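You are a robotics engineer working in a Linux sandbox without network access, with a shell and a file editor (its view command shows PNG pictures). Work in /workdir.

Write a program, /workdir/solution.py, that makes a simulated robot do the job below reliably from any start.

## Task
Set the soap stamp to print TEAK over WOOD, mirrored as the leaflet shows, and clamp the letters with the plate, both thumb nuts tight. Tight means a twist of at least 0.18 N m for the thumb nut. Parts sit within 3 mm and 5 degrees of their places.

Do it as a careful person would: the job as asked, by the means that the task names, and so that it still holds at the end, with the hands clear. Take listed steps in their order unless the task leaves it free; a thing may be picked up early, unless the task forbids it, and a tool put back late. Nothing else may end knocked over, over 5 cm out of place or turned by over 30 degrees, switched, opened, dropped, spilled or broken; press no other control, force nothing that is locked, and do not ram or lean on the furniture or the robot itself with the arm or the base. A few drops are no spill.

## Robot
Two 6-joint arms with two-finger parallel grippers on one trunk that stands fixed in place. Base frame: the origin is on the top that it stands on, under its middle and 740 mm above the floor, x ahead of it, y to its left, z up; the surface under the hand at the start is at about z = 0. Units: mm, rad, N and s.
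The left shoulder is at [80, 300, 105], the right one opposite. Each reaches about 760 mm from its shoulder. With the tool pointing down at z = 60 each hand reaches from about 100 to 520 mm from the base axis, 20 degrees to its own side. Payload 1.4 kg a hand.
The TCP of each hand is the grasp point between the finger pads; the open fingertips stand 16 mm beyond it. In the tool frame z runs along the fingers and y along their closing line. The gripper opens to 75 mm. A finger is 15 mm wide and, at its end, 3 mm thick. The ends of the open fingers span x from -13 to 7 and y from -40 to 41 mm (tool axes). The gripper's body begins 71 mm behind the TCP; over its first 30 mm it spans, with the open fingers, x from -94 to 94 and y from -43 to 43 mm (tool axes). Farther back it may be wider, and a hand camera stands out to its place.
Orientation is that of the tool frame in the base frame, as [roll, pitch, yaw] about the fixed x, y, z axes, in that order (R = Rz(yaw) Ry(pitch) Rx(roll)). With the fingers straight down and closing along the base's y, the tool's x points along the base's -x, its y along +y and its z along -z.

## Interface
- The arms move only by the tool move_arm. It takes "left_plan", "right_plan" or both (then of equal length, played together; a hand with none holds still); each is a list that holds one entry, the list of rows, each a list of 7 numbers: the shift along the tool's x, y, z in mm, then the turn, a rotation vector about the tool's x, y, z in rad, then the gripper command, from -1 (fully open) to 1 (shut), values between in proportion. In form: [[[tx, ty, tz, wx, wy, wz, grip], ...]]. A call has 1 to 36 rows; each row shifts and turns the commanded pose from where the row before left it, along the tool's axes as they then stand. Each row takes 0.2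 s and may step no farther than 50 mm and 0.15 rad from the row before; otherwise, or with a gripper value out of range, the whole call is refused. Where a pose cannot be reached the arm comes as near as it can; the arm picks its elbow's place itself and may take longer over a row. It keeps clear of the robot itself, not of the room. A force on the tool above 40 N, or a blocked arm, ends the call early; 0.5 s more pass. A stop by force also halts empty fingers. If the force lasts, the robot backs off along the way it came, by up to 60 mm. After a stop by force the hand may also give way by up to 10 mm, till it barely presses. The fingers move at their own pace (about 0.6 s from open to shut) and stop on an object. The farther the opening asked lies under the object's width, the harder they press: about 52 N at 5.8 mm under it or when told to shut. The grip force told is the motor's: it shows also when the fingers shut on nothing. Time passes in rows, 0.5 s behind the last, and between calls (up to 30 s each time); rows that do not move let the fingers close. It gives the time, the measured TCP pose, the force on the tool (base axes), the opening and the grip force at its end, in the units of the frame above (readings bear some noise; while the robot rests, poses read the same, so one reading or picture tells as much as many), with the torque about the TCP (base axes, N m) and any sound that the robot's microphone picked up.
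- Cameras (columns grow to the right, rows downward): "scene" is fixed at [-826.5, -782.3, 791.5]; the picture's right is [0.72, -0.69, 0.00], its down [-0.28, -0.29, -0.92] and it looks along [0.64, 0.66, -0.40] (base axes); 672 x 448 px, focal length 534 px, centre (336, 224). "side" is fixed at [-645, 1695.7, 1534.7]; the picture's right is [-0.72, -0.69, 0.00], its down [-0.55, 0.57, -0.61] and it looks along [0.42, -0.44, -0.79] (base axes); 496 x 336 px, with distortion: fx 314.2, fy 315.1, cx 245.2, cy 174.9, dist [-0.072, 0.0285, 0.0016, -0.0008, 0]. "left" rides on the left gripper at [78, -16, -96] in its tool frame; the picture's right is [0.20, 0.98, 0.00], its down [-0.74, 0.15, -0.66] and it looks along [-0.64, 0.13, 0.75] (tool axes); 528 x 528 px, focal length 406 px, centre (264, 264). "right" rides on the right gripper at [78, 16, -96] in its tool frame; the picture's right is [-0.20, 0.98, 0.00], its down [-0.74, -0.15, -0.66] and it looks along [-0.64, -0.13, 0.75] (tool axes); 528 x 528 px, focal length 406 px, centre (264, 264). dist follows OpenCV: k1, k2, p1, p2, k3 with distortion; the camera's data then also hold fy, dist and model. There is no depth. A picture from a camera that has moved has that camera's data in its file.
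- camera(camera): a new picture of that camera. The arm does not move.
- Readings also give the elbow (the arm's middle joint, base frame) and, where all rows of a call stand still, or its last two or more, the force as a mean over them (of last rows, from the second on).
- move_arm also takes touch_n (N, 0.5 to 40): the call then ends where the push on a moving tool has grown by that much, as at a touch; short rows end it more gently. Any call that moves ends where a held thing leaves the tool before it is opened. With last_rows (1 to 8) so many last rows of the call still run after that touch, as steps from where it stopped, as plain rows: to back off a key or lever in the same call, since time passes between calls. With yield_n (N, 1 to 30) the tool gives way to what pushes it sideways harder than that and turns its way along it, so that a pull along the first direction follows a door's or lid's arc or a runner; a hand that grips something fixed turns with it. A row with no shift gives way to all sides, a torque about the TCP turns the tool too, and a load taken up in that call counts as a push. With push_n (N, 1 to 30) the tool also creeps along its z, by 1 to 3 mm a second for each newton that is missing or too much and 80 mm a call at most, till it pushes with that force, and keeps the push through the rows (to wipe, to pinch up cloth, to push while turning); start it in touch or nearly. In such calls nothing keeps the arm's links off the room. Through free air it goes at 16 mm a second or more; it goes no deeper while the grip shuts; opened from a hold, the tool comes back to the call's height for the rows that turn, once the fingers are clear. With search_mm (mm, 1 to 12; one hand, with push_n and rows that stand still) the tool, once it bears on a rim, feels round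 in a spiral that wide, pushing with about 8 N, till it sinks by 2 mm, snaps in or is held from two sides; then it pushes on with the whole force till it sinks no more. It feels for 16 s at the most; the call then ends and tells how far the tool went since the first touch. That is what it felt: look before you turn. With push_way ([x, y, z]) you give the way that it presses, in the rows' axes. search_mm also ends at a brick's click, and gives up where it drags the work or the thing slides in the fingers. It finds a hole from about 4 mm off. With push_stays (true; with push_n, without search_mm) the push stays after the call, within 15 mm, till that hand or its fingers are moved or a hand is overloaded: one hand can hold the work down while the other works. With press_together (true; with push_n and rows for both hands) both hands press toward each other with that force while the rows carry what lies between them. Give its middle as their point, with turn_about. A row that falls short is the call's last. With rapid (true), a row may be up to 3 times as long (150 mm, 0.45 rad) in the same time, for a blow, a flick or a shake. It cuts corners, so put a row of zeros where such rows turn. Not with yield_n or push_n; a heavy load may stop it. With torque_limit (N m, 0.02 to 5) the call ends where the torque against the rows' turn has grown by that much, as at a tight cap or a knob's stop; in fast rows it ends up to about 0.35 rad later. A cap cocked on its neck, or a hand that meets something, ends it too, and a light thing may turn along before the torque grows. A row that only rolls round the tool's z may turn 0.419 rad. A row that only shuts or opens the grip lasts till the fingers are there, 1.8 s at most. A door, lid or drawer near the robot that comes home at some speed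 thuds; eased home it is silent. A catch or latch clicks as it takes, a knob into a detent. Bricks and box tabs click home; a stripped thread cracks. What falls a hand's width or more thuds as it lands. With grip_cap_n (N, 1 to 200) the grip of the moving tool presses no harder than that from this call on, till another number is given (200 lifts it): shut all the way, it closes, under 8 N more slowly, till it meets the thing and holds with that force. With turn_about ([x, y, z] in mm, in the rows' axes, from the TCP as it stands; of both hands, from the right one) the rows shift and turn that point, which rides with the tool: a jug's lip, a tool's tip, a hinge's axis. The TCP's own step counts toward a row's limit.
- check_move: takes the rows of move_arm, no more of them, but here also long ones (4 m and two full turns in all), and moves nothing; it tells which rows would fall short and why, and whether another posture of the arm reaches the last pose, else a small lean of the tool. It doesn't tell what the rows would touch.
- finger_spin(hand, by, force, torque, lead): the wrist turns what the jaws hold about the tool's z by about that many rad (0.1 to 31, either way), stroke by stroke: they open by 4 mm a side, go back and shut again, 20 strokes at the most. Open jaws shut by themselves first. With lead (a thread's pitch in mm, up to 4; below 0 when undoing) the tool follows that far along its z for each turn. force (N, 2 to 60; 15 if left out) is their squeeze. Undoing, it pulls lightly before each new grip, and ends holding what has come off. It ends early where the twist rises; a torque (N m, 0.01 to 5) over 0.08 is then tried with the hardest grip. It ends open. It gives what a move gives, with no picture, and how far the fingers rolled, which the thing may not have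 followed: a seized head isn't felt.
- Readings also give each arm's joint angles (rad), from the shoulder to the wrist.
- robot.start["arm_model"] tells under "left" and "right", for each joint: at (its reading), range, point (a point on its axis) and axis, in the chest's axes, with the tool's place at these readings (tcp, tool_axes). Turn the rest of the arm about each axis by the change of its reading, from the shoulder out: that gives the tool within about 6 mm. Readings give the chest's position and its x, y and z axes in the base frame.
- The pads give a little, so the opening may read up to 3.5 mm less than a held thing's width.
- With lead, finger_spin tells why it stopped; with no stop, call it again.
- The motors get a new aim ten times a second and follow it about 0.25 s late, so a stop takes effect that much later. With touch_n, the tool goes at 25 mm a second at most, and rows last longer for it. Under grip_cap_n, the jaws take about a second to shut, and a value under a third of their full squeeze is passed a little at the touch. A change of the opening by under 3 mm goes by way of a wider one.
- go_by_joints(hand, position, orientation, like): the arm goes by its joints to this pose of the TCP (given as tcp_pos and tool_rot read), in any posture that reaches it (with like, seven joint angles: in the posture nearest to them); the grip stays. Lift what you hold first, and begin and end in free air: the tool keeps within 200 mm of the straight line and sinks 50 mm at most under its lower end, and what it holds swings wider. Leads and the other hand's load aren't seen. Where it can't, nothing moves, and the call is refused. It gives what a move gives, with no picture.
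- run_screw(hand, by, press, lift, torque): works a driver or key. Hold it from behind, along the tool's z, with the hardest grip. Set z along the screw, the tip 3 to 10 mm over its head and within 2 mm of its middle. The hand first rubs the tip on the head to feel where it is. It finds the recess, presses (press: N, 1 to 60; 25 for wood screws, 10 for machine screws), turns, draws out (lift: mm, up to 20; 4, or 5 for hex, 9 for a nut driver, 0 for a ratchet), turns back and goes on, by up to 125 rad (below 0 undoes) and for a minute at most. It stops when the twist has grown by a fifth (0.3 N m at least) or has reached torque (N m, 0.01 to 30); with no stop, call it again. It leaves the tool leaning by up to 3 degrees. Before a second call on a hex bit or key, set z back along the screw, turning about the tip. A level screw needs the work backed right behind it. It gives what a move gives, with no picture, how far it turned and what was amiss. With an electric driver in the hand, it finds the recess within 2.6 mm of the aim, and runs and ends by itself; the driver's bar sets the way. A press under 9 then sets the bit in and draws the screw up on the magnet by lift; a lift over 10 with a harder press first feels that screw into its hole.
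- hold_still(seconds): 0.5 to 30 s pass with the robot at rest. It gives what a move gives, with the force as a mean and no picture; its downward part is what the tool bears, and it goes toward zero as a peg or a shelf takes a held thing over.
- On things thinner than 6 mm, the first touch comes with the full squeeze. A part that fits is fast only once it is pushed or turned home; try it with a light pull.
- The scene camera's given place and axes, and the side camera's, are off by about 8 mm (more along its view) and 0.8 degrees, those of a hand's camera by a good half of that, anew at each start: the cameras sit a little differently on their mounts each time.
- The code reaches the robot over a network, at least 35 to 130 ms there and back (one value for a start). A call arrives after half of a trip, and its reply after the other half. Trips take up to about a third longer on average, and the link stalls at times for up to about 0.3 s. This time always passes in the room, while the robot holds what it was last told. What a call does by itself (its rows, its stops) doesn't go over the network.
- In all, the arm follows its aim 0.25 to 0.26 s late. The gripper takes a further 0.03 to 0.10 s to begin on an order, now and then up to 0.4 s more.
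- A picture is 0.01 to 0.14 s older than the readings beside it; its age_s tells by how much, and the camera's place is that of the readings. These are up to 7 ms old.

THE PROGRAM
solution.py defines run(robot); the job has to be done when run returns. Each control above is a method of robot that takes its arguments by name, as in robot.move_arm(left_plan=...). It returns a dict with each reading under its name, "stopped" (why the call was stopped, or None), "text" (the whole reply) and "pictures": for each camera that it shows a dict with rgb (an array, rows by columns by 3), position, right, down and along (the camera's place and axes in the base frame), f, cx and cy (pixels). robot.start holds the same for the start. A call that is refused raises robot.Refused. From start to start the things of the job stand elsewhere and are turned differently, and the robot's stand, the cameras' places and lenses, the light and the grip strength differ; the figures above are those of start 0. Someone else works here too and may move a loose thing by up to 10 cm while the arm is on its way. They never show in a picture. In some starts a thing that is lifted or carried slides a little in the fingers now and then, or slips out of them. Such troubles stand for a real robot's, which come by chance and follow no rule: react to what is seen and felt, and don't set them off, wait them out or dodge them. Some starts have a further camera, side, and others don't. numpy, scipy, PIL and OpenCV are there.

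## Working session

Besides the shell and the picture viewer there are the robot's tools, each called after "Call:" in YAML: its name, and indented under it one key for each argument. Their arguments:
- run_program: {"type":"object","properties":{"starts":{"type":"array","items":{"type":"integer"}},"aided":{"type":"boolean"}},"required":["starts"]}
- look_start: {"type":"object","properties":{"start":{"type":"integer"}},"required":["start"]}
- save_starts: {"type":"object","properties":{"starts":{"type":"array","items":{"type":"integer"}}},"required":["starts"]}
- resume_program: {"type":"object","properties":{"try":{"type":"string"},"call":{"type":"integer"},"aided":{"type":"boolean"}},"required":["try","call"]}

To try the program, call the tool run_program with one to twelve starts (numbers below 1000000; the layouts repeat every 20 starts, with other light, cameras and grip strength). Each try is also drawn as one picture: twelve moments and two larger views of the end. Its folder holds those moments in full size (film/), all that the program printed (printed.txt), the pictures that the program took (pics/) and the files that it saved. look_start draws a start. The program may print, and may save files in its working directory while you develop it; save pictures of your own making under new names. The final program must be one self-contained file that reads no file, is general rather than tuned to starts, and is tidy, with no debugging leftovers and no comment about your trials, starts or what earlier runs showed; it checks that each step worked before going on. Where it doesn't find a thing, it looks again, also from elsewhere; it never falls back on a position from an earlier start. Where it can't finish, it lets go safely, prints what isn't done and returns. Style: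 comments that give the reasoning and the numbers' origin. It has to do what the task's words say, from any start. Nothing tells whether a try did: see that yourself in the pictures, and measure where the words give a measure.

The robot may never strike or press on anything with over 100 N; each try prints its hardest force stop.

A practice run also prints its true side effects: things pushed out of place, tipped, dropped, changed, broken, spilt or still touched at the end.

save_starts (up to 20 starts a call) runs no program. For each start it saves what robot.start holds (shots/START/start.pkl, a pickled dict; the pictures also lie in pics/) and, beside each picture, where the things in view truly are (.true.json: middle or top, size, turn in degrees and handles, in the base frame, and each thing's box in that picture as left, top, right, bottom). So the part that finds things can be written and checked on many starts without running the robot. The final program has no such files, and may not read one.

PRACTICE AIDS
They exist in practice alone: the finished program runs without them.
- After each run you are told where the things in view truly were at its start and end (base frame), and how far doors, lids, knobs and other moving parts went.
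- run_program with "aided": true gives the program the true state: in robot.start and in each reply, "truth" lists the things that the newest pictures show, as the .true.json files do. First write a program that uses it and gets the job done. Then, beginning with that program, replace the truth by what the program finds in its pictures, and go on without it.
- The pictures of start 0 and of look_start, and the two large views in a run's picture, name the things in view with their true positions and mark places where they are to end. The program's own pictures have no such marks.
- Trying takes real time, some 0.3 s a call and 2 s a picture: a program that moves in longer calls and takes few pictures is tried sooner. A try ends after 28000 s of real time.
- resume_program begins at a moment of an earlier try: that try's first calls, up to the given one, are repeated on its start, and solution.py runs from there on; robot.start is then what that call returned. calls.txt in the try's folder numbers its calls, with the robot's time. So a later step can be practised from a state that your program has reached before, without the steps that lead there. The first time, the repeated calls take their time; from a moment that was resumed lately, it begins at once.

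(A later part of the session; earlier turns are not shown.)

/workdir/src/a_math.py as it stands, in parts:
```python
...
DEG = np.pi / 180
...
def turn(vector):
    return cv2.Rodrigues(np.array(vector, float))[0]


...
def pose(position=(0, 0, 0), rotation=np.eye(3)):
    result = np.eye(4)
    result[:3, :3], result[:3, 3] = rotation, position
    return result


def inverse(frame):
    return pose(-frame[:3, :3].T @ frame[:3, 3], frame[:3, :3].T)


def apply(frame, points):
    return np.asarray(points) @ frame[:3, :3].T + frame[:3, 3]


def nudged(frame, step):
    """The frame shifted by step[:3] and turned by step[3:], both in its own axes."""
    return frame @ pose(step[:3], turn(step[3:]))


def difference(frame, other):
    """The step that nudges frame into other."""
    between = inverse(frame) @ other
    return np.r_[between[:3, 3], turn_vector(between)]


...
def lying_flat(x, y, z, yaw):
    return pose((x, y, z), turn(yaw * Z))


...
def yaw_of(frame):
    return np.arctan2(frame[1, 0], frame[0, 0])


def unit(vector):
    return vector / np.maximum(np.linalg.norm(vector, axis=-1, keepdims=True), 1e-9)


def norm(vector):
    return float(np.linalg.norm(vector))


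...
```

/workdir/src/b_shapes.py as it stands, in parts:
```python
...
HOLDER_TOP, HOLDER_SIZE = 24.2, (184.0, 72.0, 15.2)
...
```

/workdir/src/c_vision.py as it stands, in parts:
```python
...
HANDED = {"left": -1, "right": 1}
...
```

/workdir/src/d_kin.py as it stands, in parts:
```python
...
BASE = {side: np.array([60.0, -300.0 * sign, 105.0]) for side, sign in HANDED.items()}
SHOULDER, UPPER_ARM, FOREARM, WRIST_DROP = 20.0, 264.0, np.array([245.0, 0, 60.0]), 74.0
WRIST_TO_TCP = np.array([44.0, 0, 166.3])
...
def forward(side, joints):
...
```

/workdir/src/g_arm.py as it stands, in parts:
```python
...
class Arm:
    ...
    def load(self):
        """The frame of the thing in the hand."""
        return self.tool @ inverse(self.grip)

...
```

```bash
cd /workdir; cat > dev/k2.py <<'E'
exec(open('/workdir/dev/lib.py').read())
def grav(side,q):
    # lever arms (per 300mm) of masses at elbow, wrist, tool about joints 2,3,4,5
    sh,el,be,le=q[1:5];p=sh+el+be-np.pi
    xe=UPPER_ARM*np.sin(sh);xf=(turn((sh+el-np.pi/2)*Y)@FOREARM)[0]
    T=forward(side,np.r_[0,q[1:]]);w=T[:3,3]-T[:3,:3]@WRIST_TO_TCP
    c=T[:3,3]-T[:3,:3]@np.array([20,0,90.])   # hand's mass
    x4=BASE[side][0]+SHOULDER+xe+xf
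    return np.array([xe,xf,c[0]-x4,(c-w)[1]*np.cos(p)*HANDED[side]])/300
def model(name,v,side,q):
    dq=v[:6].copy();n=v[6:12]
    if 'g' in name:
        g=grav(side,q)
        dq[1]+=v[12]*(g[0]+.8*g[1]+.5*g[2]);dq[2]+=v[13]*(g[1]+.7*g[2]);dq[3]+=v[14]*g[2]*3;dq[4]+=v[15]*g[3]*3
    if 's' in name: dq+=v[16:22]*(q-np.array([0,.5,1.3,1.3,1.57,0])*1)
    T=nudged(forward(side,q+dq),n)
    if 'b' in name: T=pose(BASE[side])@nudged(np.eye(4),v[22:28])@pose(-BASE[side])@T
    return T
SP=np.r_[[.04]*6,[1.5]*3,[.005]*3,[.02]*4,[.02]*6,[3]*3,[.01]*3]
def res(v,name,D,detail=False):
    out=[];C={}
    for d in D:
        if d['pic'] not in C: C[d['pic']]=d['hand']@inverse(model(name,v,d['side'],d['q']))
        c=C[d['pic']]
        if d['kind']=='H':
            r=np.linalg.cholesky(np.linalg.inv(np.linalg.inv(d['info']+1e-6*np.eye(6))+np.diag(np.square([.5]*3+[.003]*3)))).T
            out.append(r@difference(d['frame'],c@d['true']))
        else:
            a=apply(d['frame'],(0,0,16));b=apply(c,d['true'])
            out.append((a/np.linalg.norm(a)*np.linalg.norm(b)-b)[:2]/1.0)
    if detail: return out
    return np.r_[np.concatenate(out),v/SP]
if __name__=='__main__':
  for run in sys.argv[1:]:
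    A=pickle.load(open(f'dev/land_009_start{run}.pkl','rb'))
    for side in HANDED:
        D=[d for d in A if d['side']==side]
        for name in ('','g','s','b','gs'):
            v=least_squares(res,np.zeros(28),args=(name,D),x_scale=SP,loss='soft_l1',f_scale=2,max_nfev=15).x
            o=res(v,name,D,1);B=np.array([np.linalg.norm(x) for x in o if len(x)==2]);Hh=np.array([x for x in o if len(x)==6])
            print(run,side,name.ljust(2),len(B),'B med %.2f 90%% %.2f'%(np.median(B),np.percentile(B,90)),'H %.2f'%np.sqrt((Hh**2).mean()),(v[:6]/DEG).round(1),(v[12:16]/DEG).round(1) if 'g' in name else '',(v[16:22]*100).round(1) if 's' in name else '',v[22:25].round(1) if 'b' in name else '')
E
python3 dev/k2.py 1 4 5 > /tmp/a & python3 dev/k2.py 6 7 > /tmp/b; wait; cat /tmp/a /tmp/b
```

```text
1 left    55 B med 1.54 90% 2.81 H 1.51 [-0.   0.7 -0.8  0.9  0.7  0.6]   
1 left g  55 B med 1.34 90% 2.69 H 1.37 [ 0.1  0.8 -0.3  0.9  0.9  0.7] [-0.1 -0.5  0.8 -0.5]  
1 left s  55 B med 1.00 90% 1.79 H 1.23 [ 0.4  1.1 -0.6  0.4  0.9  0.6]  [-1.   0.2  0.3 -0.1  0.9  0.1] 
1 left b  55 B med 0.66 90% 1.13 H 1.02 [0.2 0.9 0.1 0.5 0.7 0.8]   [ 2.8 -0.6 -1.5]
1 left gs 55 B med 0.97 90% 1.50 H 1.21 [ 0.4  0.2 -0.7  0.3  1.   0.6] [0.7 0.3 0.7 0. ] [-0.9 -0.2  0.7  1.5  0.9  0.1] 
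1 right    32 B med 2.18 90% 4.59 H 2.96 [-0.8  1.4 -2.   2.1 -0.9  1. ]   
1 right g  32 B med 2.21 90% 4.60 H 2.47 [-0.9 -1.2 -0.1  1.3 -0.9  1. ] [ 1.5 -0.8 -0.1  0.5]  
1 right s  32 B med 1.70 90% 5.03 H 2.33 [-0.6 -0.1  0.5  0.3 -0.8  1.1]  [-0.6  0.7 -1.3  1.  -0.7  0.4] 
1 right b  32 B med 0.84 90% 1.86 H 0.95 [-0.4  2.  -0.3  1.  -1.9  1.5]   [ 3.8 -4.6 -0.3]
1 right gs 32 B med 1.68 90% 5.25 H 2.25 [-0.6 -1.  -0.1  0.2 -0.8  1.1] [0.7 0.9 0.4 0.6] [-0.6  0.3 -0.9  2.6  0.1  0.4] 
4 left    75 B med 1.41 90% 4.72 H 2.02 [ 0.8 -0.1  0.6 -1.4  1.1  2.5]   
4 left g  75 B med 1.63 90% 4.09 H 1.53 [ 0.9 -2.4  2.2 -2.4  1.3  2.6] [ 1.2 -0.4 -0.4  0.2]  
4 left s  75 B med 1.21 90% 2.29 H 1.48 [ 0.3 -1.4  2.  -2.3  1.1  2.6]  [ 1.3  1.7 -0.3 -0.1 -0.2 -0.3] 
4 left b  75 B med 0.79 90% 1.21 H 1.05 [ 0.2  1.  -0.  -1.9  1.1  2.2]   [-8.  -0.3  1.4]
4 left gs 75 B med 1.06 90% 2.21 H 1.53 [ 0.3 -1.6  2.6 -2.4  1.1  2.6] [ 0.2 -0.7 -0.4  0.6] [ 1.3  1.5 -0.5 -0.8  0.6 -0.4] 
4 right    32 B med 0.73 90% 1.28 H 0.86 [ 0.2  0.6 -0.8  0.6  0.7 -0.7]   
4 right g  32 B med 0.69 90% 1.05 H 0.67 [ 0.2 -0.7 -0.8  0.2  0.6 -0.7] [0.5 0.8 0.3 0.4]  
4 right s  32 B med 0.64 90% 0.93 H 0.60 [ 0.3  0.3 -0.7  0.6  0.6 -0.7]  [-0.3  0.1 -0.2 -1.5 -0.6 -0.1] 
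4 right b  32 B med 0.58 90% 1.06 H 0.82 [ 0.1  0.4 -0.5  0.3  0.6 -0.7]   [-0.4  0.6  1.3]
4 right gs 32 B med 0.59 90% 0.96 H 0.55 [ 0.3 -0.4 -0.9  0.4  0.7 -0.7] [0.4 0.5 0.1 0.6] [-0.3 -0.4 -0.1 -1.1  0.1 -0.1] 
5 left    44 B med 1.23 90% 2.65 H 1.87 [-0.6  0.5  0.2  0.  -1.   0.6]   
5 left g  44 B med 0.96 90% 2.57 H 1.24 [-0.7 -1.7  0.1 -0.2 -1.2  0.6] [1.3 0.8 0.4 0.7]  
5 left s  44 B med 0.84 90% 2.52 H 1.26 [-0.7 -0.2  0.5  0.  -1.2  0.6]  [ 0.1  1.8  0.  -1.5 -1.1  0.2] 
5 left b  44 B med 0.55 90% 1.22 H 0.83 [-0.4  0.7  0.6 -0.6 -1.5  0.8]   [-0.8  1.7  1.4]
5 left gs 44 B med 0.88 90% 2.53 H 1.18 [-0.7 -1.3 -0.  -0.1 -1.2  0.6] [0.9 0.8 0.2 0.8] [ 0.   0.6  0.1 -0.9  0.   0.1] 
5 right    45 B med 2.81 90% 8.63 H 4.42 [-1.9  2.4 -3.   3.7 -2.   0.2]   
5 right g  45 B med 2.84 90% 8.51 H 4.42 [-1.8  3.5 -4.6  4.2 -1.8  0.3] [-0.8  1.1  0.6  0.1]  
5 right s  45 B med 1.91 90% 4.74 H 2.73 [-0.8  2.9 -3.2  3.5 -1.5  0.4]  [-3.  -2.4 -0.3 -1.6 -1.1 -0. ] 
5 right b  45 B med 0.62 90% 1.27 H 0.92 [-0.8  0.5  1.   2.2 -1.8  1.3]   [13.5 -0.3  0.1]
5 right gs 45 B med 1.74 90% 4.49 H 2.63 [-0.7  2.7 -4.1  3.4 -1.5  0.4] [ 0.1  1.4 -0.2  0.7] [-3.  -2.5 -0.3 -1.3 -0.1  0. ] 
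6 left    67 B med 1.45 90% 3.03 H 1.70 [ 0.6 -0.2  0.7 -1.7  0.   0.3]   
6 left g  67 B med 1.03 90% 2.72 H 1.43 [ 0.6 -2.6  3.6 -2.7  0.1  0.3] [ 1.2 -1.9  0.9  0.3]  
6 left s  67 B med 0.91 90% 2.41 H 1.48 [ 0.3 -1.3  2.1 -2.7  0.1  0.3]  [ 0.7  1.2 -0.5 -0.9  0.2 -0.1] 
6 left b  67 B med 0.71 90% 1.36 H 1.10 [ 0.   0.6  0.4 -2.3  0.1 -0.1]   [-7.1 -0.3  2.1]
6 left gs 67 B med 0.90 90% 2.39 H 1.47 [ 0.4 -1.5  2.4 -2.8  0.1  0.3] [ 0.1 -0.3  0.4  0.4] [ 0.6  1.1 -0.4 -0.4  0.7 -0.1] 
6 right    23 B med 1.76 90% 6.87 H 1.70 [-1.9  0.5 -1.   2.3 -1.8  1.3]   
6 right g  23 B med 1.75 90% 7.04 H 1.49 [-1.9  0.3 -2.3  2.  -1.9  1.2] [ 0.2  1.9 -0.1 -0.6]  
6 right s  23 B med 1.32 90% 4.86 H 1.46 [-1.3  1.6 -2.7  3.6 -1.8  1.5]  [-1.5  3.2  2.8  0.8 -0.7  0.1] 
6 right b  23 B med 0.83 90% 1.71 H 0.88 [-0.9  0.4  0.3  1.9 -2.2  2.3]   [ 9.6 -3.6  1.2]
6 right gs 23 B med 0.99 90% 4.93 H 1.23 [-1.4 -1.5 -4.   3.8 -1.9  1.4] [ 2.7  1.6  0.4 -0.1] [-1.4  1.   3.8  3.8 -0.8  0.2] 
7 left    46 B med 1.08 90% 2.36 H 1.96 [-0.9  0.8 -0.4  0.5 -1.3  0.8]   
7 left g  46 B med 0.95 90% 2.12 H 1.38 [-1.  -0.8 -1.1  0.5 -1.4  0.8] [1.  1.  0.4 0.9]  
7 left s  46 B med 0.80 90% 2.30 H 1.35 [-1.   0.3  0.   0.4 -1.3  0.9]  [ 0.  -0.2 -1.  -2.  -0.6  0. ] 
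7 left b  46 B med 0.62 90% 1.20 H 0.98 [-0.5  0.8 -0.3  0.5 -1.7  1.2]   [ 1.1  2.7 -3.2]
7 left gs 46 B med 0.80 90% 2.12 H 1.21 [-1.  -0.  -0.9  0.3 -1.3  0.9] [0.2 1.2 0.1 1.2] [-0.  -0.  -0.8 -1.4  0.8  0. ] 
7 right    45 B med 1.95 90% 5.66 H 3.65 [ 0.3  1.8 -2.   2.3  2.2 -1.1]   
7 right g  45 B med 1.67 90% 5.45 H 3.55 [ 0.2  2.7 -2.5  2.5  2.2 -1.1] [-0.5  0.2  0.2 -0.7]  
7 right s  45 B med 0.99 90% 2.23 H 1.99 [ 1.4  2.5 -3.2  3.2  2.4 -1. ]  [-3.  -0.8  0.5 -0.8 -1.2  0.6] 
7 right b  45 B med 0.69 90% 1.13 H 1.24 [ 0.7  1.4  0.7  1.9  2.1 -0.5]   [10.4  3.3 -1. ]
7 right gs 45 B med 0.91 90% 2.21 H 1.92 [ 1.4  2.6 -3.6  3.4  2.3 -1. ] [-0.1  0.4  0.7 -1.1] [-2.9 -0.6  0.6  0.7 -2.6  0.7] 
```

```bash
cd /workdir; cat > dev/k3.py <<'E'
import sys;A_=sys.argv[1:];__name__='x'
exec(open('/workdir/dev/k2.py').read())
SP[22:25]=15;SP[25:27]=.02;SP[27]=1e-4
for run in A_:
    A=pickle.load(open(f'dev/land_009_start{run}.pkl','rb'))
    for side in HANDED:
        D=[d for d in A if d['side']==side]
        for name in ('b','bg'):
            v=least_squares(res,np.zeros(28),args=(name,D),x_scale=SP,loss='soft_l1',f_scale=2,max_nfev=15).x
            o=res(v,name,D,1);B=np.array([np.linalg.norm(x) for x in o if len(x)==2]);Hh=np.array([x for x in o if len(x)==6])
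            print(run,side[0],name.ljust(2),'B %.2f %.2f'%(np.median(B),np.percentile(B,90)),'H %.2f'%np.sqrt((Hh**2).mean()),(v[:6]/DEG).round(1),v[6:9].round(1),(v[9:12]/DEG).round(1),v[22:25].round(1),(v[25:27]/DEG).round(1),(v[12:16]/DEG).round(1) if 'g' in name else '')
E
python3 dev/k3.py 1 4 5 > /tmp/a & python3 dev/k3.py 6 7 > /tmp/b; wait; cat /tmp/a /tmp/b
```

```text
1 l b  B 0.64 1.13 H 1.02 [0.2 1.  0.1 0.5 0.7 0.8] [ 1.  -0.6 -1.6] [ 0.1 -0.1  0. ] [ 2.7 -0.6 -1.8] [-0.1 -1.1] 
1 l bg B 0.59 1.07 H 0.92 [0.2 0.2 0.  0.5 0.8 0.8] [ 1.1 -0.8 -0.6] [0.1 0.1 0. ] [ 2.8 -0.8 -2.4] [-0.2 -1.1] [0.4 0.3 0.3 0.3]
1 r b  B 0.80 1.78 H 0.95 [-0.4  2.1 -0.3  1.  -2.   1.5] [ 0.9  0.4 -1.4] [-0.2 -0.   0. ] [ 3.8 -4.8 -0.5] [ 0.1 -1.8] 
1 r bg B 0.57 1.28 H 0.71 [-0.5  0.1 -0.9  1.1 -2.   1.5] [ 0.4  0.1 -0.1] [-0.2  0.2  0. ] [ 4.8 -3.8 -3.3] [-0.2 -1.5] [0.6 1.2 0.2 0.2]
4 l b  B 0.81 1.24 H 1.05 [ 0.2  1.1  0.  -2.   1.1  2.2] [ 1.1 -0.5 -1.3] [-0.1 -0.5 -0. ] [-8.2 -0.2  1.7] [-0.2 -0.7] 
4 l bg B 0.69 1.20 H 0.89 [ 0.2  0.1  0.3 -2.1  1.2  2.1] [ 1.  -0.4 -0.2] [-0.1 -0.2 -0. ] [-8.1 -0.6  1.1] [-0.2 -0.8] [ 0.5 -0.   0.4  0.5]
4 r b  B 0.56 1.08 H 0.82 [ 0.1  0.4 -0.4  0.3  0.6 -0.7] [ 2.   0.7 -1.2] [ 0.2 -0.3 -0. ] [-0.4  0.6  1.7] [-0.3 -0.1] 
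4 r bg B 0.57 0.82 H 0.59 [ 0.1 -1.1 -0.4  0.2  0.6 -0.7] [ 1.6  0.4 -0.2] [ 0.2 -0.1 -0. ] [ 0.1  1.2 -0.9] [-0.3 -0.1] [0.5 0.6 0.5 0.3]
5 l b  B 0.56 1.23 H 0.83 [-0.5  0.8  0.6 -0.6 -1.5  0.8] [ 0.9 -0.5 -1.3] [-0.  -0.4  0. ] [-0.9  1.7  1.6] [ 0.4 -1.1] 
5 l bg B 0.57 0.92 H 0.74 [-0.5  0.1  0.4 -0.4 -1.5  0.8] [ 0.8 -0.4 -0.3] [-0.  -0.2 -0. ] [-0.4  1.8  0.2] [ 0.2 -1.1] [0.5 0.3 0.4 0.5]
5 r b  B 0.60 1.26 H 0.91 [-0.8  0.4  1.   2.2 -1.8  1.3] [ 1.2  0.7 -2.8] [-0.1 -0.2  0. ] [13.6 -0.3  0.1] [-0.5 -0.6] 
5 r bg B 0.53 1.11 H 0.82 [-0.8  0.1  0.7  2.3 -1.7  1.3] [ 1.5  0.7 -1. ] [-0.1 -0.   0. ] [13.4 -0.3  0.3] [-0.3 -0.7] [0.4 0.3 0.4 0.7]
6 l b  B 0.75 1.34 H 1.09 [ 0.   0.7  0.5 -2.5  0.2 -0.1] [ 1.3 -0.5 -1.3] [-0.1 -0.1  0. ] [-7.3 -0.3  2.7] [-0.2 -0.4] 
6 l bg B 0.58 1.11 H 0.97 [ 0.1 -0.9  0.2 -2.4  0.2 -0.1] [ 1.1 -0.5 -0.6] [-0.1  0.1  0. ] [-6.5 -1.   0.3] [-0.2 -0.4] [0.7 0.7 0.1 0.3]
6 r b  B 0.89 1.64 H 0.88 [-0.9  0.5  0.4  1.9 -2.3  2.3] [ 2.2  0.6 -2.3] [ 0.1 -0.4  0. ] [ 9.7 -3.9  1.5] [-0.1 -0.4] 
6 r bg B 0.67 1.04 H 0.80 [-0.9 -0.8 -0.4  2.  -2.2  2.3] [ 2.1  0.5 -1.2] [ 0.1 -0.2  0. ] [10.5 -3.5 -0.3] [ 0.  -0.4] [0.7 1.1 0.2 0.5]
7 l b  B 0.66 1.17 H 0.98 [-0.5  0.9 -0.4  0.7 -1.7  1.2] [ 1.4 -0.2 -1.5] [ 0.2  0.  -0. ] [ 1.1  2.9 -4.3] [ 0.3 -1.2] 
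7 l bg B 0.56 0.95 H 0.80 [-0.5 -0.  -0.6  0.9 -1.7  1.2] [ 1.5 -0.2 -0.2] [ 0.2  0.3 -0. ] [ 1.7  2.7 -4.3] [ 0.3 -1. ] [0.5 0.3 0.5 0.5]
7 r b  B 0.72 1.15 H 1.22 [ 0.8  1.5  0.6  2.   2.1 -0.5] [ 1.7  0.2 -2.3] [ 0.1 -0.3 -0. ] [10.6  3.3 -1.9] [ 0.2 -1.8] 
7 r bg B 0.75 1.14 H 1.05 [ 0.8  0.4 -0.2  2.1  2.1 -0.5] [ 1.6  0.2 -0.7] [ 0.1 -0.  -0. ] [11.4  3.6 -2.1] [ 0.2 -1.5] [0.5 1.1 0.1 0.7]
```

```bash
cd /workdir; cat > dev/k4.py <<'E'
import sys;A_=sys.argv[1:];__name__='x'
exec(open('/workdir/dev/k2.py').read())
def MEAN(side):
    m=np.zeros(28);m[6:9]=(1.3,.5*HANDED[side],-.5);m[12:16]=np.array([.5,.6,.3,.45])*DEG;m[26]=-.8*DEG;m[22]=3+4*HANDED[side];return m
SP=np.r_[[.02]*6,[.7]*3,[.003]*3,[.004]*4,[1e-5]*6,6,3,2,.005,.01,1e-5]
FREE=np.flatnonzero(SP>2e-5)
def unpack(v):
    E={}
    for k,s in enumerate(HANDED):
        e=MEAN(s);e[FREE]+=v[k*len(FREE):(k+1)*len(FREE)]*SP[FREE];E[s]=e
    return E,lying_flat(v[-3]*10,v[-2]*10,HOLDER_TOP,v[-1]*.03)
def resid(v,D,land):
    E,H=unpack(v);C={};out=[v[:-3]];G={}
    for d in D:
        if d['pic'] not in C: C[d['pic']]=model('bg',E[d['side']],d['side'],d['q'])@inverse(d['hand'])
        c=C[d['pic']]
        if d['kind']=='H': out.append(d['root']@difference(d['frame'],inverse(c)@H))
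        elif land:
            ray=unit(c[:3,:3]@apply(d['frame'],(0,0,16)));G.setdefault(tuple(d['true'].round(-1)),[]).append((c[:3,3]+ray*(d['true'][2]-c[2,3])/ray[2],ray))
    for g in G.values():
        p,r=np.array(g).transpose(1,0,2);m=np.average(p,0,r[:,2]**2);out.append(np.cross(p-m,r).ravel()/.8)
    return np.concatenate(out)
for run in A_:
    A=pickle.load(open(f'dev/land_009_start{run}.pkl','rb'))
    for d in A:
        if d['kind']=='H': d['root']=np.linalg.cholesky(np.linalg.inv(np.linalg.inv(d['info']+1e-6*np.eye(6))+np.diag(np.square([.4]*3+[.002]*3)))).T;HT=d['true']
    D=[d for d in A if d['pic']<=26]
    for land in (0,1):
        v=np.r_[np.zeros(2*len(FREE)),HT[:2,3]/10,yaw_of(HT)/.03]
        v=least_squares(resid,v,args=(D,land),loss='soft_l1',f_scale=2,max_nfev=15).x
        E,H=unpack(v);g=H@inverse(HT);o=[]
        for d in A:
            if d['kind']=='B':
                c=inverse(model('bg',E[d['side']],d['side'],d['q'])@inverse(d['hand']));a=apply(d['frame'],(0,0,16));b=apply(c@g,d['true'])
                o.append((d['pic'],norm(unit(a)*norm(b)-b),norm(b)-norm(a)))
        o=np.array(o);late=o[o[:,0]>26]
        print(run,land,'all med %.1f 90%% %.1f max %.1f'%(*np.percentile(o[:,1],[50,90,100]),),'| late',len(late),'med %.1f 90%% %.1f max %.1f'%(*np.percentile(late[:,1],[50,90,100]),),'depth %.1f %.1f'%(late[:,2].mean(),late[:,2].std()),[(E[s][25:27]/DEG).round(1) for s in E])
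E
python3 dev/k4.py 1 4 5 > /tmp/a & python3 dev/k4.py 6 7 > /tmp/b; wait; cat /tmp/a /tmp/b
```

```text
1 0 all med 0.9 90% 1.9 max 3.3 | late 61 med 0.9 90% 1.9 max 3.3 depth -1.0 6.6 [array([-0., -1.]), array([-0.2, -1.4])]
1 1 all med 0.9 90% 1.6 max 3.3 | late 61 med 0.9 90% 1.6 max 3.3 depth -0.9 6.6 [array([ 0. , -1.1]), array([-0.2, -1.5])]
4 0 all med 1.1 90% 2.3 max 4.1 | late 68 med 1.1 90% 2.3 max 2.9 depth -0.4 2.3 [array([ 0.1, -0.7]), array([-0. , -0.4])]
4 1 all med 0.9 90% 1.9 max 2.5 | late 68 med 1.1 90% 2.0 max 2.5 depth -0.3 2.4 [array([ 0. , -0.7]), array([-0.1, -0.2])]
5 0 all med 1.1 90% 1.9 max 2.4 | late 47 med 1.0 90% 1.9 max 2.4 depth 0.1 2.4 [array([ 0.1, -0.9]), array([-0.1, -0.8])]
5 1 all med 0.9 90% 1.4 max 2.3 | late 47 med 0.9 90% 1.4 max 2.3 depth 0.0 2.3 [array([ 0.2, -1. ]), array([-0.2, -0.8])]
6 0 all med 1.2 90% 2.1 max 2.5 | late 52 med 1.4 90% 2.3 max 2.5 depth 0.2 2.2 [array([-0. , -0.4]), array([ 0.1, -0.5])]
6 1 all med 1.0 90% 1.9 max 2.3 | late 52 med 1.3 90% 2.0 max 2.3 depth 0.2 2.2 [array([-0. , -0.5]), array([ 0.1, -0.5])]
7 0 all med 1.2 90% 2.2 max 2.7 | late 55 med 1.2 90% 2.1 max 2.7 depth -0.3 2.0 [array([ 0.2, -0.9]), array([-0.1, -1.3])]
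7 1 all med 1.0 90% 1.8 max 2.2 | late 55 med 1.1 90% 1.8 max 2.2 depth -0.4 1.9 [array([ 0.2, -1.1]), array([-0.1, -1.3])]
```

```bash
cd /workdir; sed -e 's/m\[12:16\]=np.array(\[.5,.6,.3,.45\])\*DEG/m[1]=.9*DEG;m[8]=-1.5/; s/\[.004\]\*4/[1e-5]*4/; s/for land in (0,1)/for land in (0,)/' dev/k4.py > dev/k5.py; python3 dev/k5.py 1 4 5 > /tmp/a & python3 dev/k5.py 6 7 > /tmp/b; wait; cat /tmp/a /tmp/b;  sed -e 's/\[.004\]\*4/[1e-5]*4/; s/for land in (0,1)/for land in (0,)/' dev/k4.py > dev/k5.py; python3 dev/k5.py 1 4 5 > /tmp/a & python3 dev/k5.py 6 7 > /tmp/b; wait; cat /tmp/a /tmp/b
```

```text
1 0 all med 1.4 90% 2.4 max 3.2 | late 61 med 1.3 90% 2.2 max 2.6 depth -1.1 6.3 [array([ 0.1, -0.9]), array([-0.3, -1.3])]
4 0 all med 1.2 90% 3.1 max 6.7 | late 68 med 1.2 90% 3.1 max 3.7 depth -0.5 2.2 [array([ 0.2, -0.4]), array([-0.2, -0.3])]
5 0 all med 1.3 90% 2.2 max 3.1 | late 47 med 1.3 90% 2.1 max 3.1 depth -0.0 2.1 [array([ 0.4, -1. ]), array([-0.3, -0.7])]
6 0 all med 1.8 90% 2.4 max 3.3 | late 52 med 1.8 90% 2.3 max 3.3 depth -0.3 2.0 [array([ 0.1, -0.3]), array([-0.1, -0.4])]
7 0 all med 1.2 90% 2.4 max 3.2 | late 55 med 1.1 90% 2.3 max 2.9 depth -0.6 2.0 [array([ 0.4, -0.8]), array([-0.2, -1.2])]
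1 0 all med 1.0 90% 1.7 max 3.2 | late 61 med 1.0 90% 1.7 max 3.2 depth -1.0 6.5 [array([-0. , -1.1]), array([-0.2, -1.5])]
4 0 all med 1.1 90% 2.4 max 4.0 | late 68 med 1.2 90% 2.3 max 2.8 depth -0.5 2.4 [array([ 0.1, -0.7]), array([ 0. , -0.4])]
5 0 all med 0.9 90% 1.8 max 2.5 | late 47 med 0.9 90% 1.9 max 2.5 depth 0.1 2.4 [array([ 0.2, -1. ]), array([-0.1, -0.8])]
6 0 all med 1.2 90% 1.9 max 2.2 | late 52 med 1.4 90% 2.0 max 2.2 depth 0.2 2.2 [array([-0. , -0.4]), array([ 0.1, -0.5])]
7 0 all med 1.1 90% 2.0 max 2.6 | late 55 med 1.1 90% 2.0 max 2.6 depth -0.4 2.0 [array([ 0.2, -0.9]), array([-0.1, -1.3])]
```

```bash
cd /workdir; grep -h -B1 "would meet" runs/00[6-9]*/log.txt | cut -c1-330 | head -40; python3 - <<'E'
import json,glob
seen=set()
for f in glob.glob('shots/0/pics/*.true.json'):
    for t in json.load(open(f))['things']:
        if t['name'] not in seen: seen.add(t['name']);print({k:v for k,v in t.items() if k!='box'})
E
```

```text
[c593 p242 t1542] move_arm stop: None | left joints allow a turn about the tool's z of: [3.84, -0.349]
[c595 p243 t1546] move_arm stop: None | left hand out of reach, approached as far as the arm can: row 17 (row 17: the arm would meet the robot's body; short by 5.0 mm and 0.035 rad) / left joints allow a turn about the tool's z of: [0.349, -0.524]
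--
[c610 p250 t1586] move_arm stop: None | left joints allow a turn about the tool's z of: [2.094, -2.094]
[c611 p250 t1590] move_arm stop: None | right hand out of reach, approached as far as the arm can: row 22 (row 22: the arm would meet the other arm; short by 6.0 mm and 0.0 rad) / right joints allow a turn about the tool's z of: [0.349, 0.0]
--
[c850 p339 t2041] move_arm stop: None | left joints allow a turn about the tool's z of: [4.014, -0.175]
[c852 p340 t2047] move_arm stop: None | left hand out of reach, approached as far as the arm can: row 26 (row 26: the arm would meet the other arm; short by 4.0 mm and 0.052 rad) / left joints allow a turn about the tool's z of: [0.175, -0.524]
--
[c875 p348 t2133] move_arm stop: None | right joints allow a turn about the tool's z of: [4.014, -0.175]
[c877 p349 t2135] move_arm stop: None | right hand out of reach, approached as far as the arm can: row 8 (row 8: the arm would meet the robot's body; short by 6.0 mm and 0.017 rad) / right joints allow a turn about the tool's z of: [4.363, -0.175]
--
[c948 p375 t2356] move_arm stop: None | left joints allow a turn about the tool's z of: [2.094, -2.094]
[c949 p375 t2362] move_arm stop: None | right hand out of reach, approached as far as the arm can: row 26 (row 26: the arm would meet the other arm; short by 19.0 mm and 0.07 rad) / right joints allow a turn about the tool's z of: [0.0, -0.349]
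--
[c1105 p438 t2817] move_arm stop: None | left joints allow a turn about the tool's z of: [2.094, -2.094]
[c1106 p438 t2820] move_arm stop: None | right hand out of reach, approached as far as the arm can: row 13 (row 13: the arm would meet the robot's body; short by 6.0 mm and 0.035 rad) / right joints allow a turn about the tool's z of: [0.524, 0.0]
--
[c1148 p456 t2927] move_arm stop: None | left joints allow a turn about the tool's z of: [3.316, -1.047]
[c1150 p457 t2930] move_arm stop: None | left hand out of reach, approached as far as the arm can: row 13 (row 13: the arm would meet the robot's body; short by 4.0 mm and 0.035 rad) / left joints allow a turn about the tool's z of: [0.524, -0.698]
--
[c1270 p503 t3276] move_arm stop: None | right joints allow a turn about the tool's z of: [3.142, -1.047]
[c1272 p504 t3282] move_arm stop: None | right hand out of reach, approached as far as the arm can: row 25 (row 25: the arm would meet the robot's body; short by 4.0 mm and 0.017 rad) / right joints allow a turn about the tool's z of: [0.698, 0.0]
--
[c1389 p556 t3587] move_arm stop: None | left joints allow a turn about the tool's z of: [2.094, -2.094]
[c1390 p556 t3591] move_arm stop: None | right hand out of reach, approached as far as the arm can: row 21 (row 21: the arm would meet the other arm; short by 6.0 mm and 0.017 rad) / right joints allow a turn about the tool's z of: [0.349, 0.0]
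--
[c314 p115 t534] move_arm stop: None | left joints allow a turn about the tool's z of: [2.094, -2.269]
[c315 p115 t540] move_arm stop: None | right hand out of reach, approached as far as the arm can: row 26 (row 26: the arm would meet the other arm; short by 17.0 mm and 0.052 rad) / right joints allow a turn about the tool's z of: [0.175, -0.349]
--
[c475 p182 t1000] move_arm stop: None | left joints allow a turn about the tool's z of: [0.0, 0.0]
[c477 p183 t1002] move_arm stop: None | left hand out of reach, approached as far as the arm can: row 4 (row 4: the arm would meet the robot's body; short by 3.0 mm and 0.105 rad) / left joints allow a turn about the tool's z of: [0.0, -0.698]
--
[c507 p196 t1083] move_arm stop: None | left joints allow a turn about the tool's z of: [2.094, -2.269]
[c508 p196 t1089] move_arm stop: None | right hand out of reach, approached as far as the arm can: row 26 (row 26: the arm would meet the other arm; short by 21.0 mm and 0.07 rad) / right joints allow a turn about the tool's z of: [0.0, -0.349]
--
[c578 p228 t1263] move_arm stop: None | left joints allow a turn about the tool's z of: [4.189, -0.175]
[c580 p229 t1268] move_arm stop: None | left hand out of reach, approached as far as the arm can: row 22 (row 22: the arm would meet the robot's body; short by 4.0 mm and 0.087 rad) / left joints allow a turn about the tool's z of: [0.0, -1.047]
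[c582 p230 t1270] move_arm stop: None | left hand out of reach, approached as far as the arm can: row 2 (row 2: the arm would meet the robot's body; short by 4.0 mm and 0.035 rad) / left joints allow a turn about the tool's z of: [0.0, -1.047]
--
{'name': 'letter t block', 'centre': [346.0, -278.0, 26.0], 'size': [15.0, 20.0, 34.0], 'yaw': 33.0, 'tilt': 0, 'foot_top_z': [9.0, 44.0]}
{'name': 'letter e block', 'centre': [165.0, 0.0, 9.0], 'size': [15.0, 20.0, 34.0], 'yaw': -94.0, 'tilt': 97, 'foot_top_z': [-3.0, 21.0]}
{'name': 'letter a block', 'centre': [421.0, -383.0, 26.0], 'size': [15.0, 20.0, 34.0], 'yaw': -78.0, 'tilt': 0, 'foot_top_z': [9.0, 44.0]}
{'name': 'letter k block', 'centre': [336.0, -57.0, 26.0], 'size': [15.0, 20.0, 34.0], 'yaw': -48.0, 'tilt': 0, 'foot_top_z': [9.0, 44.0]}
{'name': 'letter w block', 'centre': [264.0, 120.0, 26.0], 'size': [15.0, 20.0, 34.0], 'yaw': 81.0, 'tilt': 0, 'foot_top_z': [9.0, 44.0]}
{'name': 'letter o block', 'centre': [235.0, -161.0, 26.0], 'size': [15.0, 20.0, 34.0], 'yaw': 84.0, 'tilt': 0, 'foot_top_z': [9.0, 44.0]}
{'name': 'keeper plate', 'centre': [282.0, -30.0, 22.0], 'size': [180.0, 58.0, 5.0], 'yaw': -90.0, 'tilt': 0, 'foot_top_z': [19.0, 24.0]}
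{'name': 'thumb nut', 'centre': [345.0, 149.0, 17.0], 'size': [28.0, 28.0, 16.0], 'yaw': -12.0, 'tilt': 0, 'foot_top_z': [9.0, 25.0]}
{'name': 'letter n block', 'centre': [452.0, -305.0, 26.0], 'size': [15.0, 20.0, 34.0], 'yaw': -90.0, 'tilt': 0, 'foot_top_z': [9.0, 44.0]}
{'name': 'letter i block', 'centre': [387.0, 245.0, 26.0], 'size': [15.0, 20.0, 34.0], 'yaw': 90.0, 'tilt': 0, 'foot_top_z': [9.0, 44.0]}
{'name': 'letter l block', 'centre': [452.0, 190.0, 26.0], 'size': [15.0, 20.0, 34.0], 'yaw': -90.0, 'tilt': 0, 'foot_top_z': [9.0, 44.0]}
{'name': 'type holder', 'centre': [397.0, -30.0, 24.0], 'size': [184.0, 72.0, 30.0], 'yaw': -90.0, 'tilt': 0, 'foot_top_z': [9.0, 39.0]}
{'name': 'stamp board', 'centre': [367.0, -30.0, 10.0], 'size': [850.0, 300.0, 19.0], 'yaw': -90.0, 'tilt': 0, 'foot_top_z': [0.0, 19.0]}
{'name': 'leaflet', 'centre': [632.0, -30.0, 133.0], 'size': [420.0, 193.0, 265.0], 'yaw': -90.0, 'tilt': 0, 'foot_top_z': [0.0, 265.0]}
```

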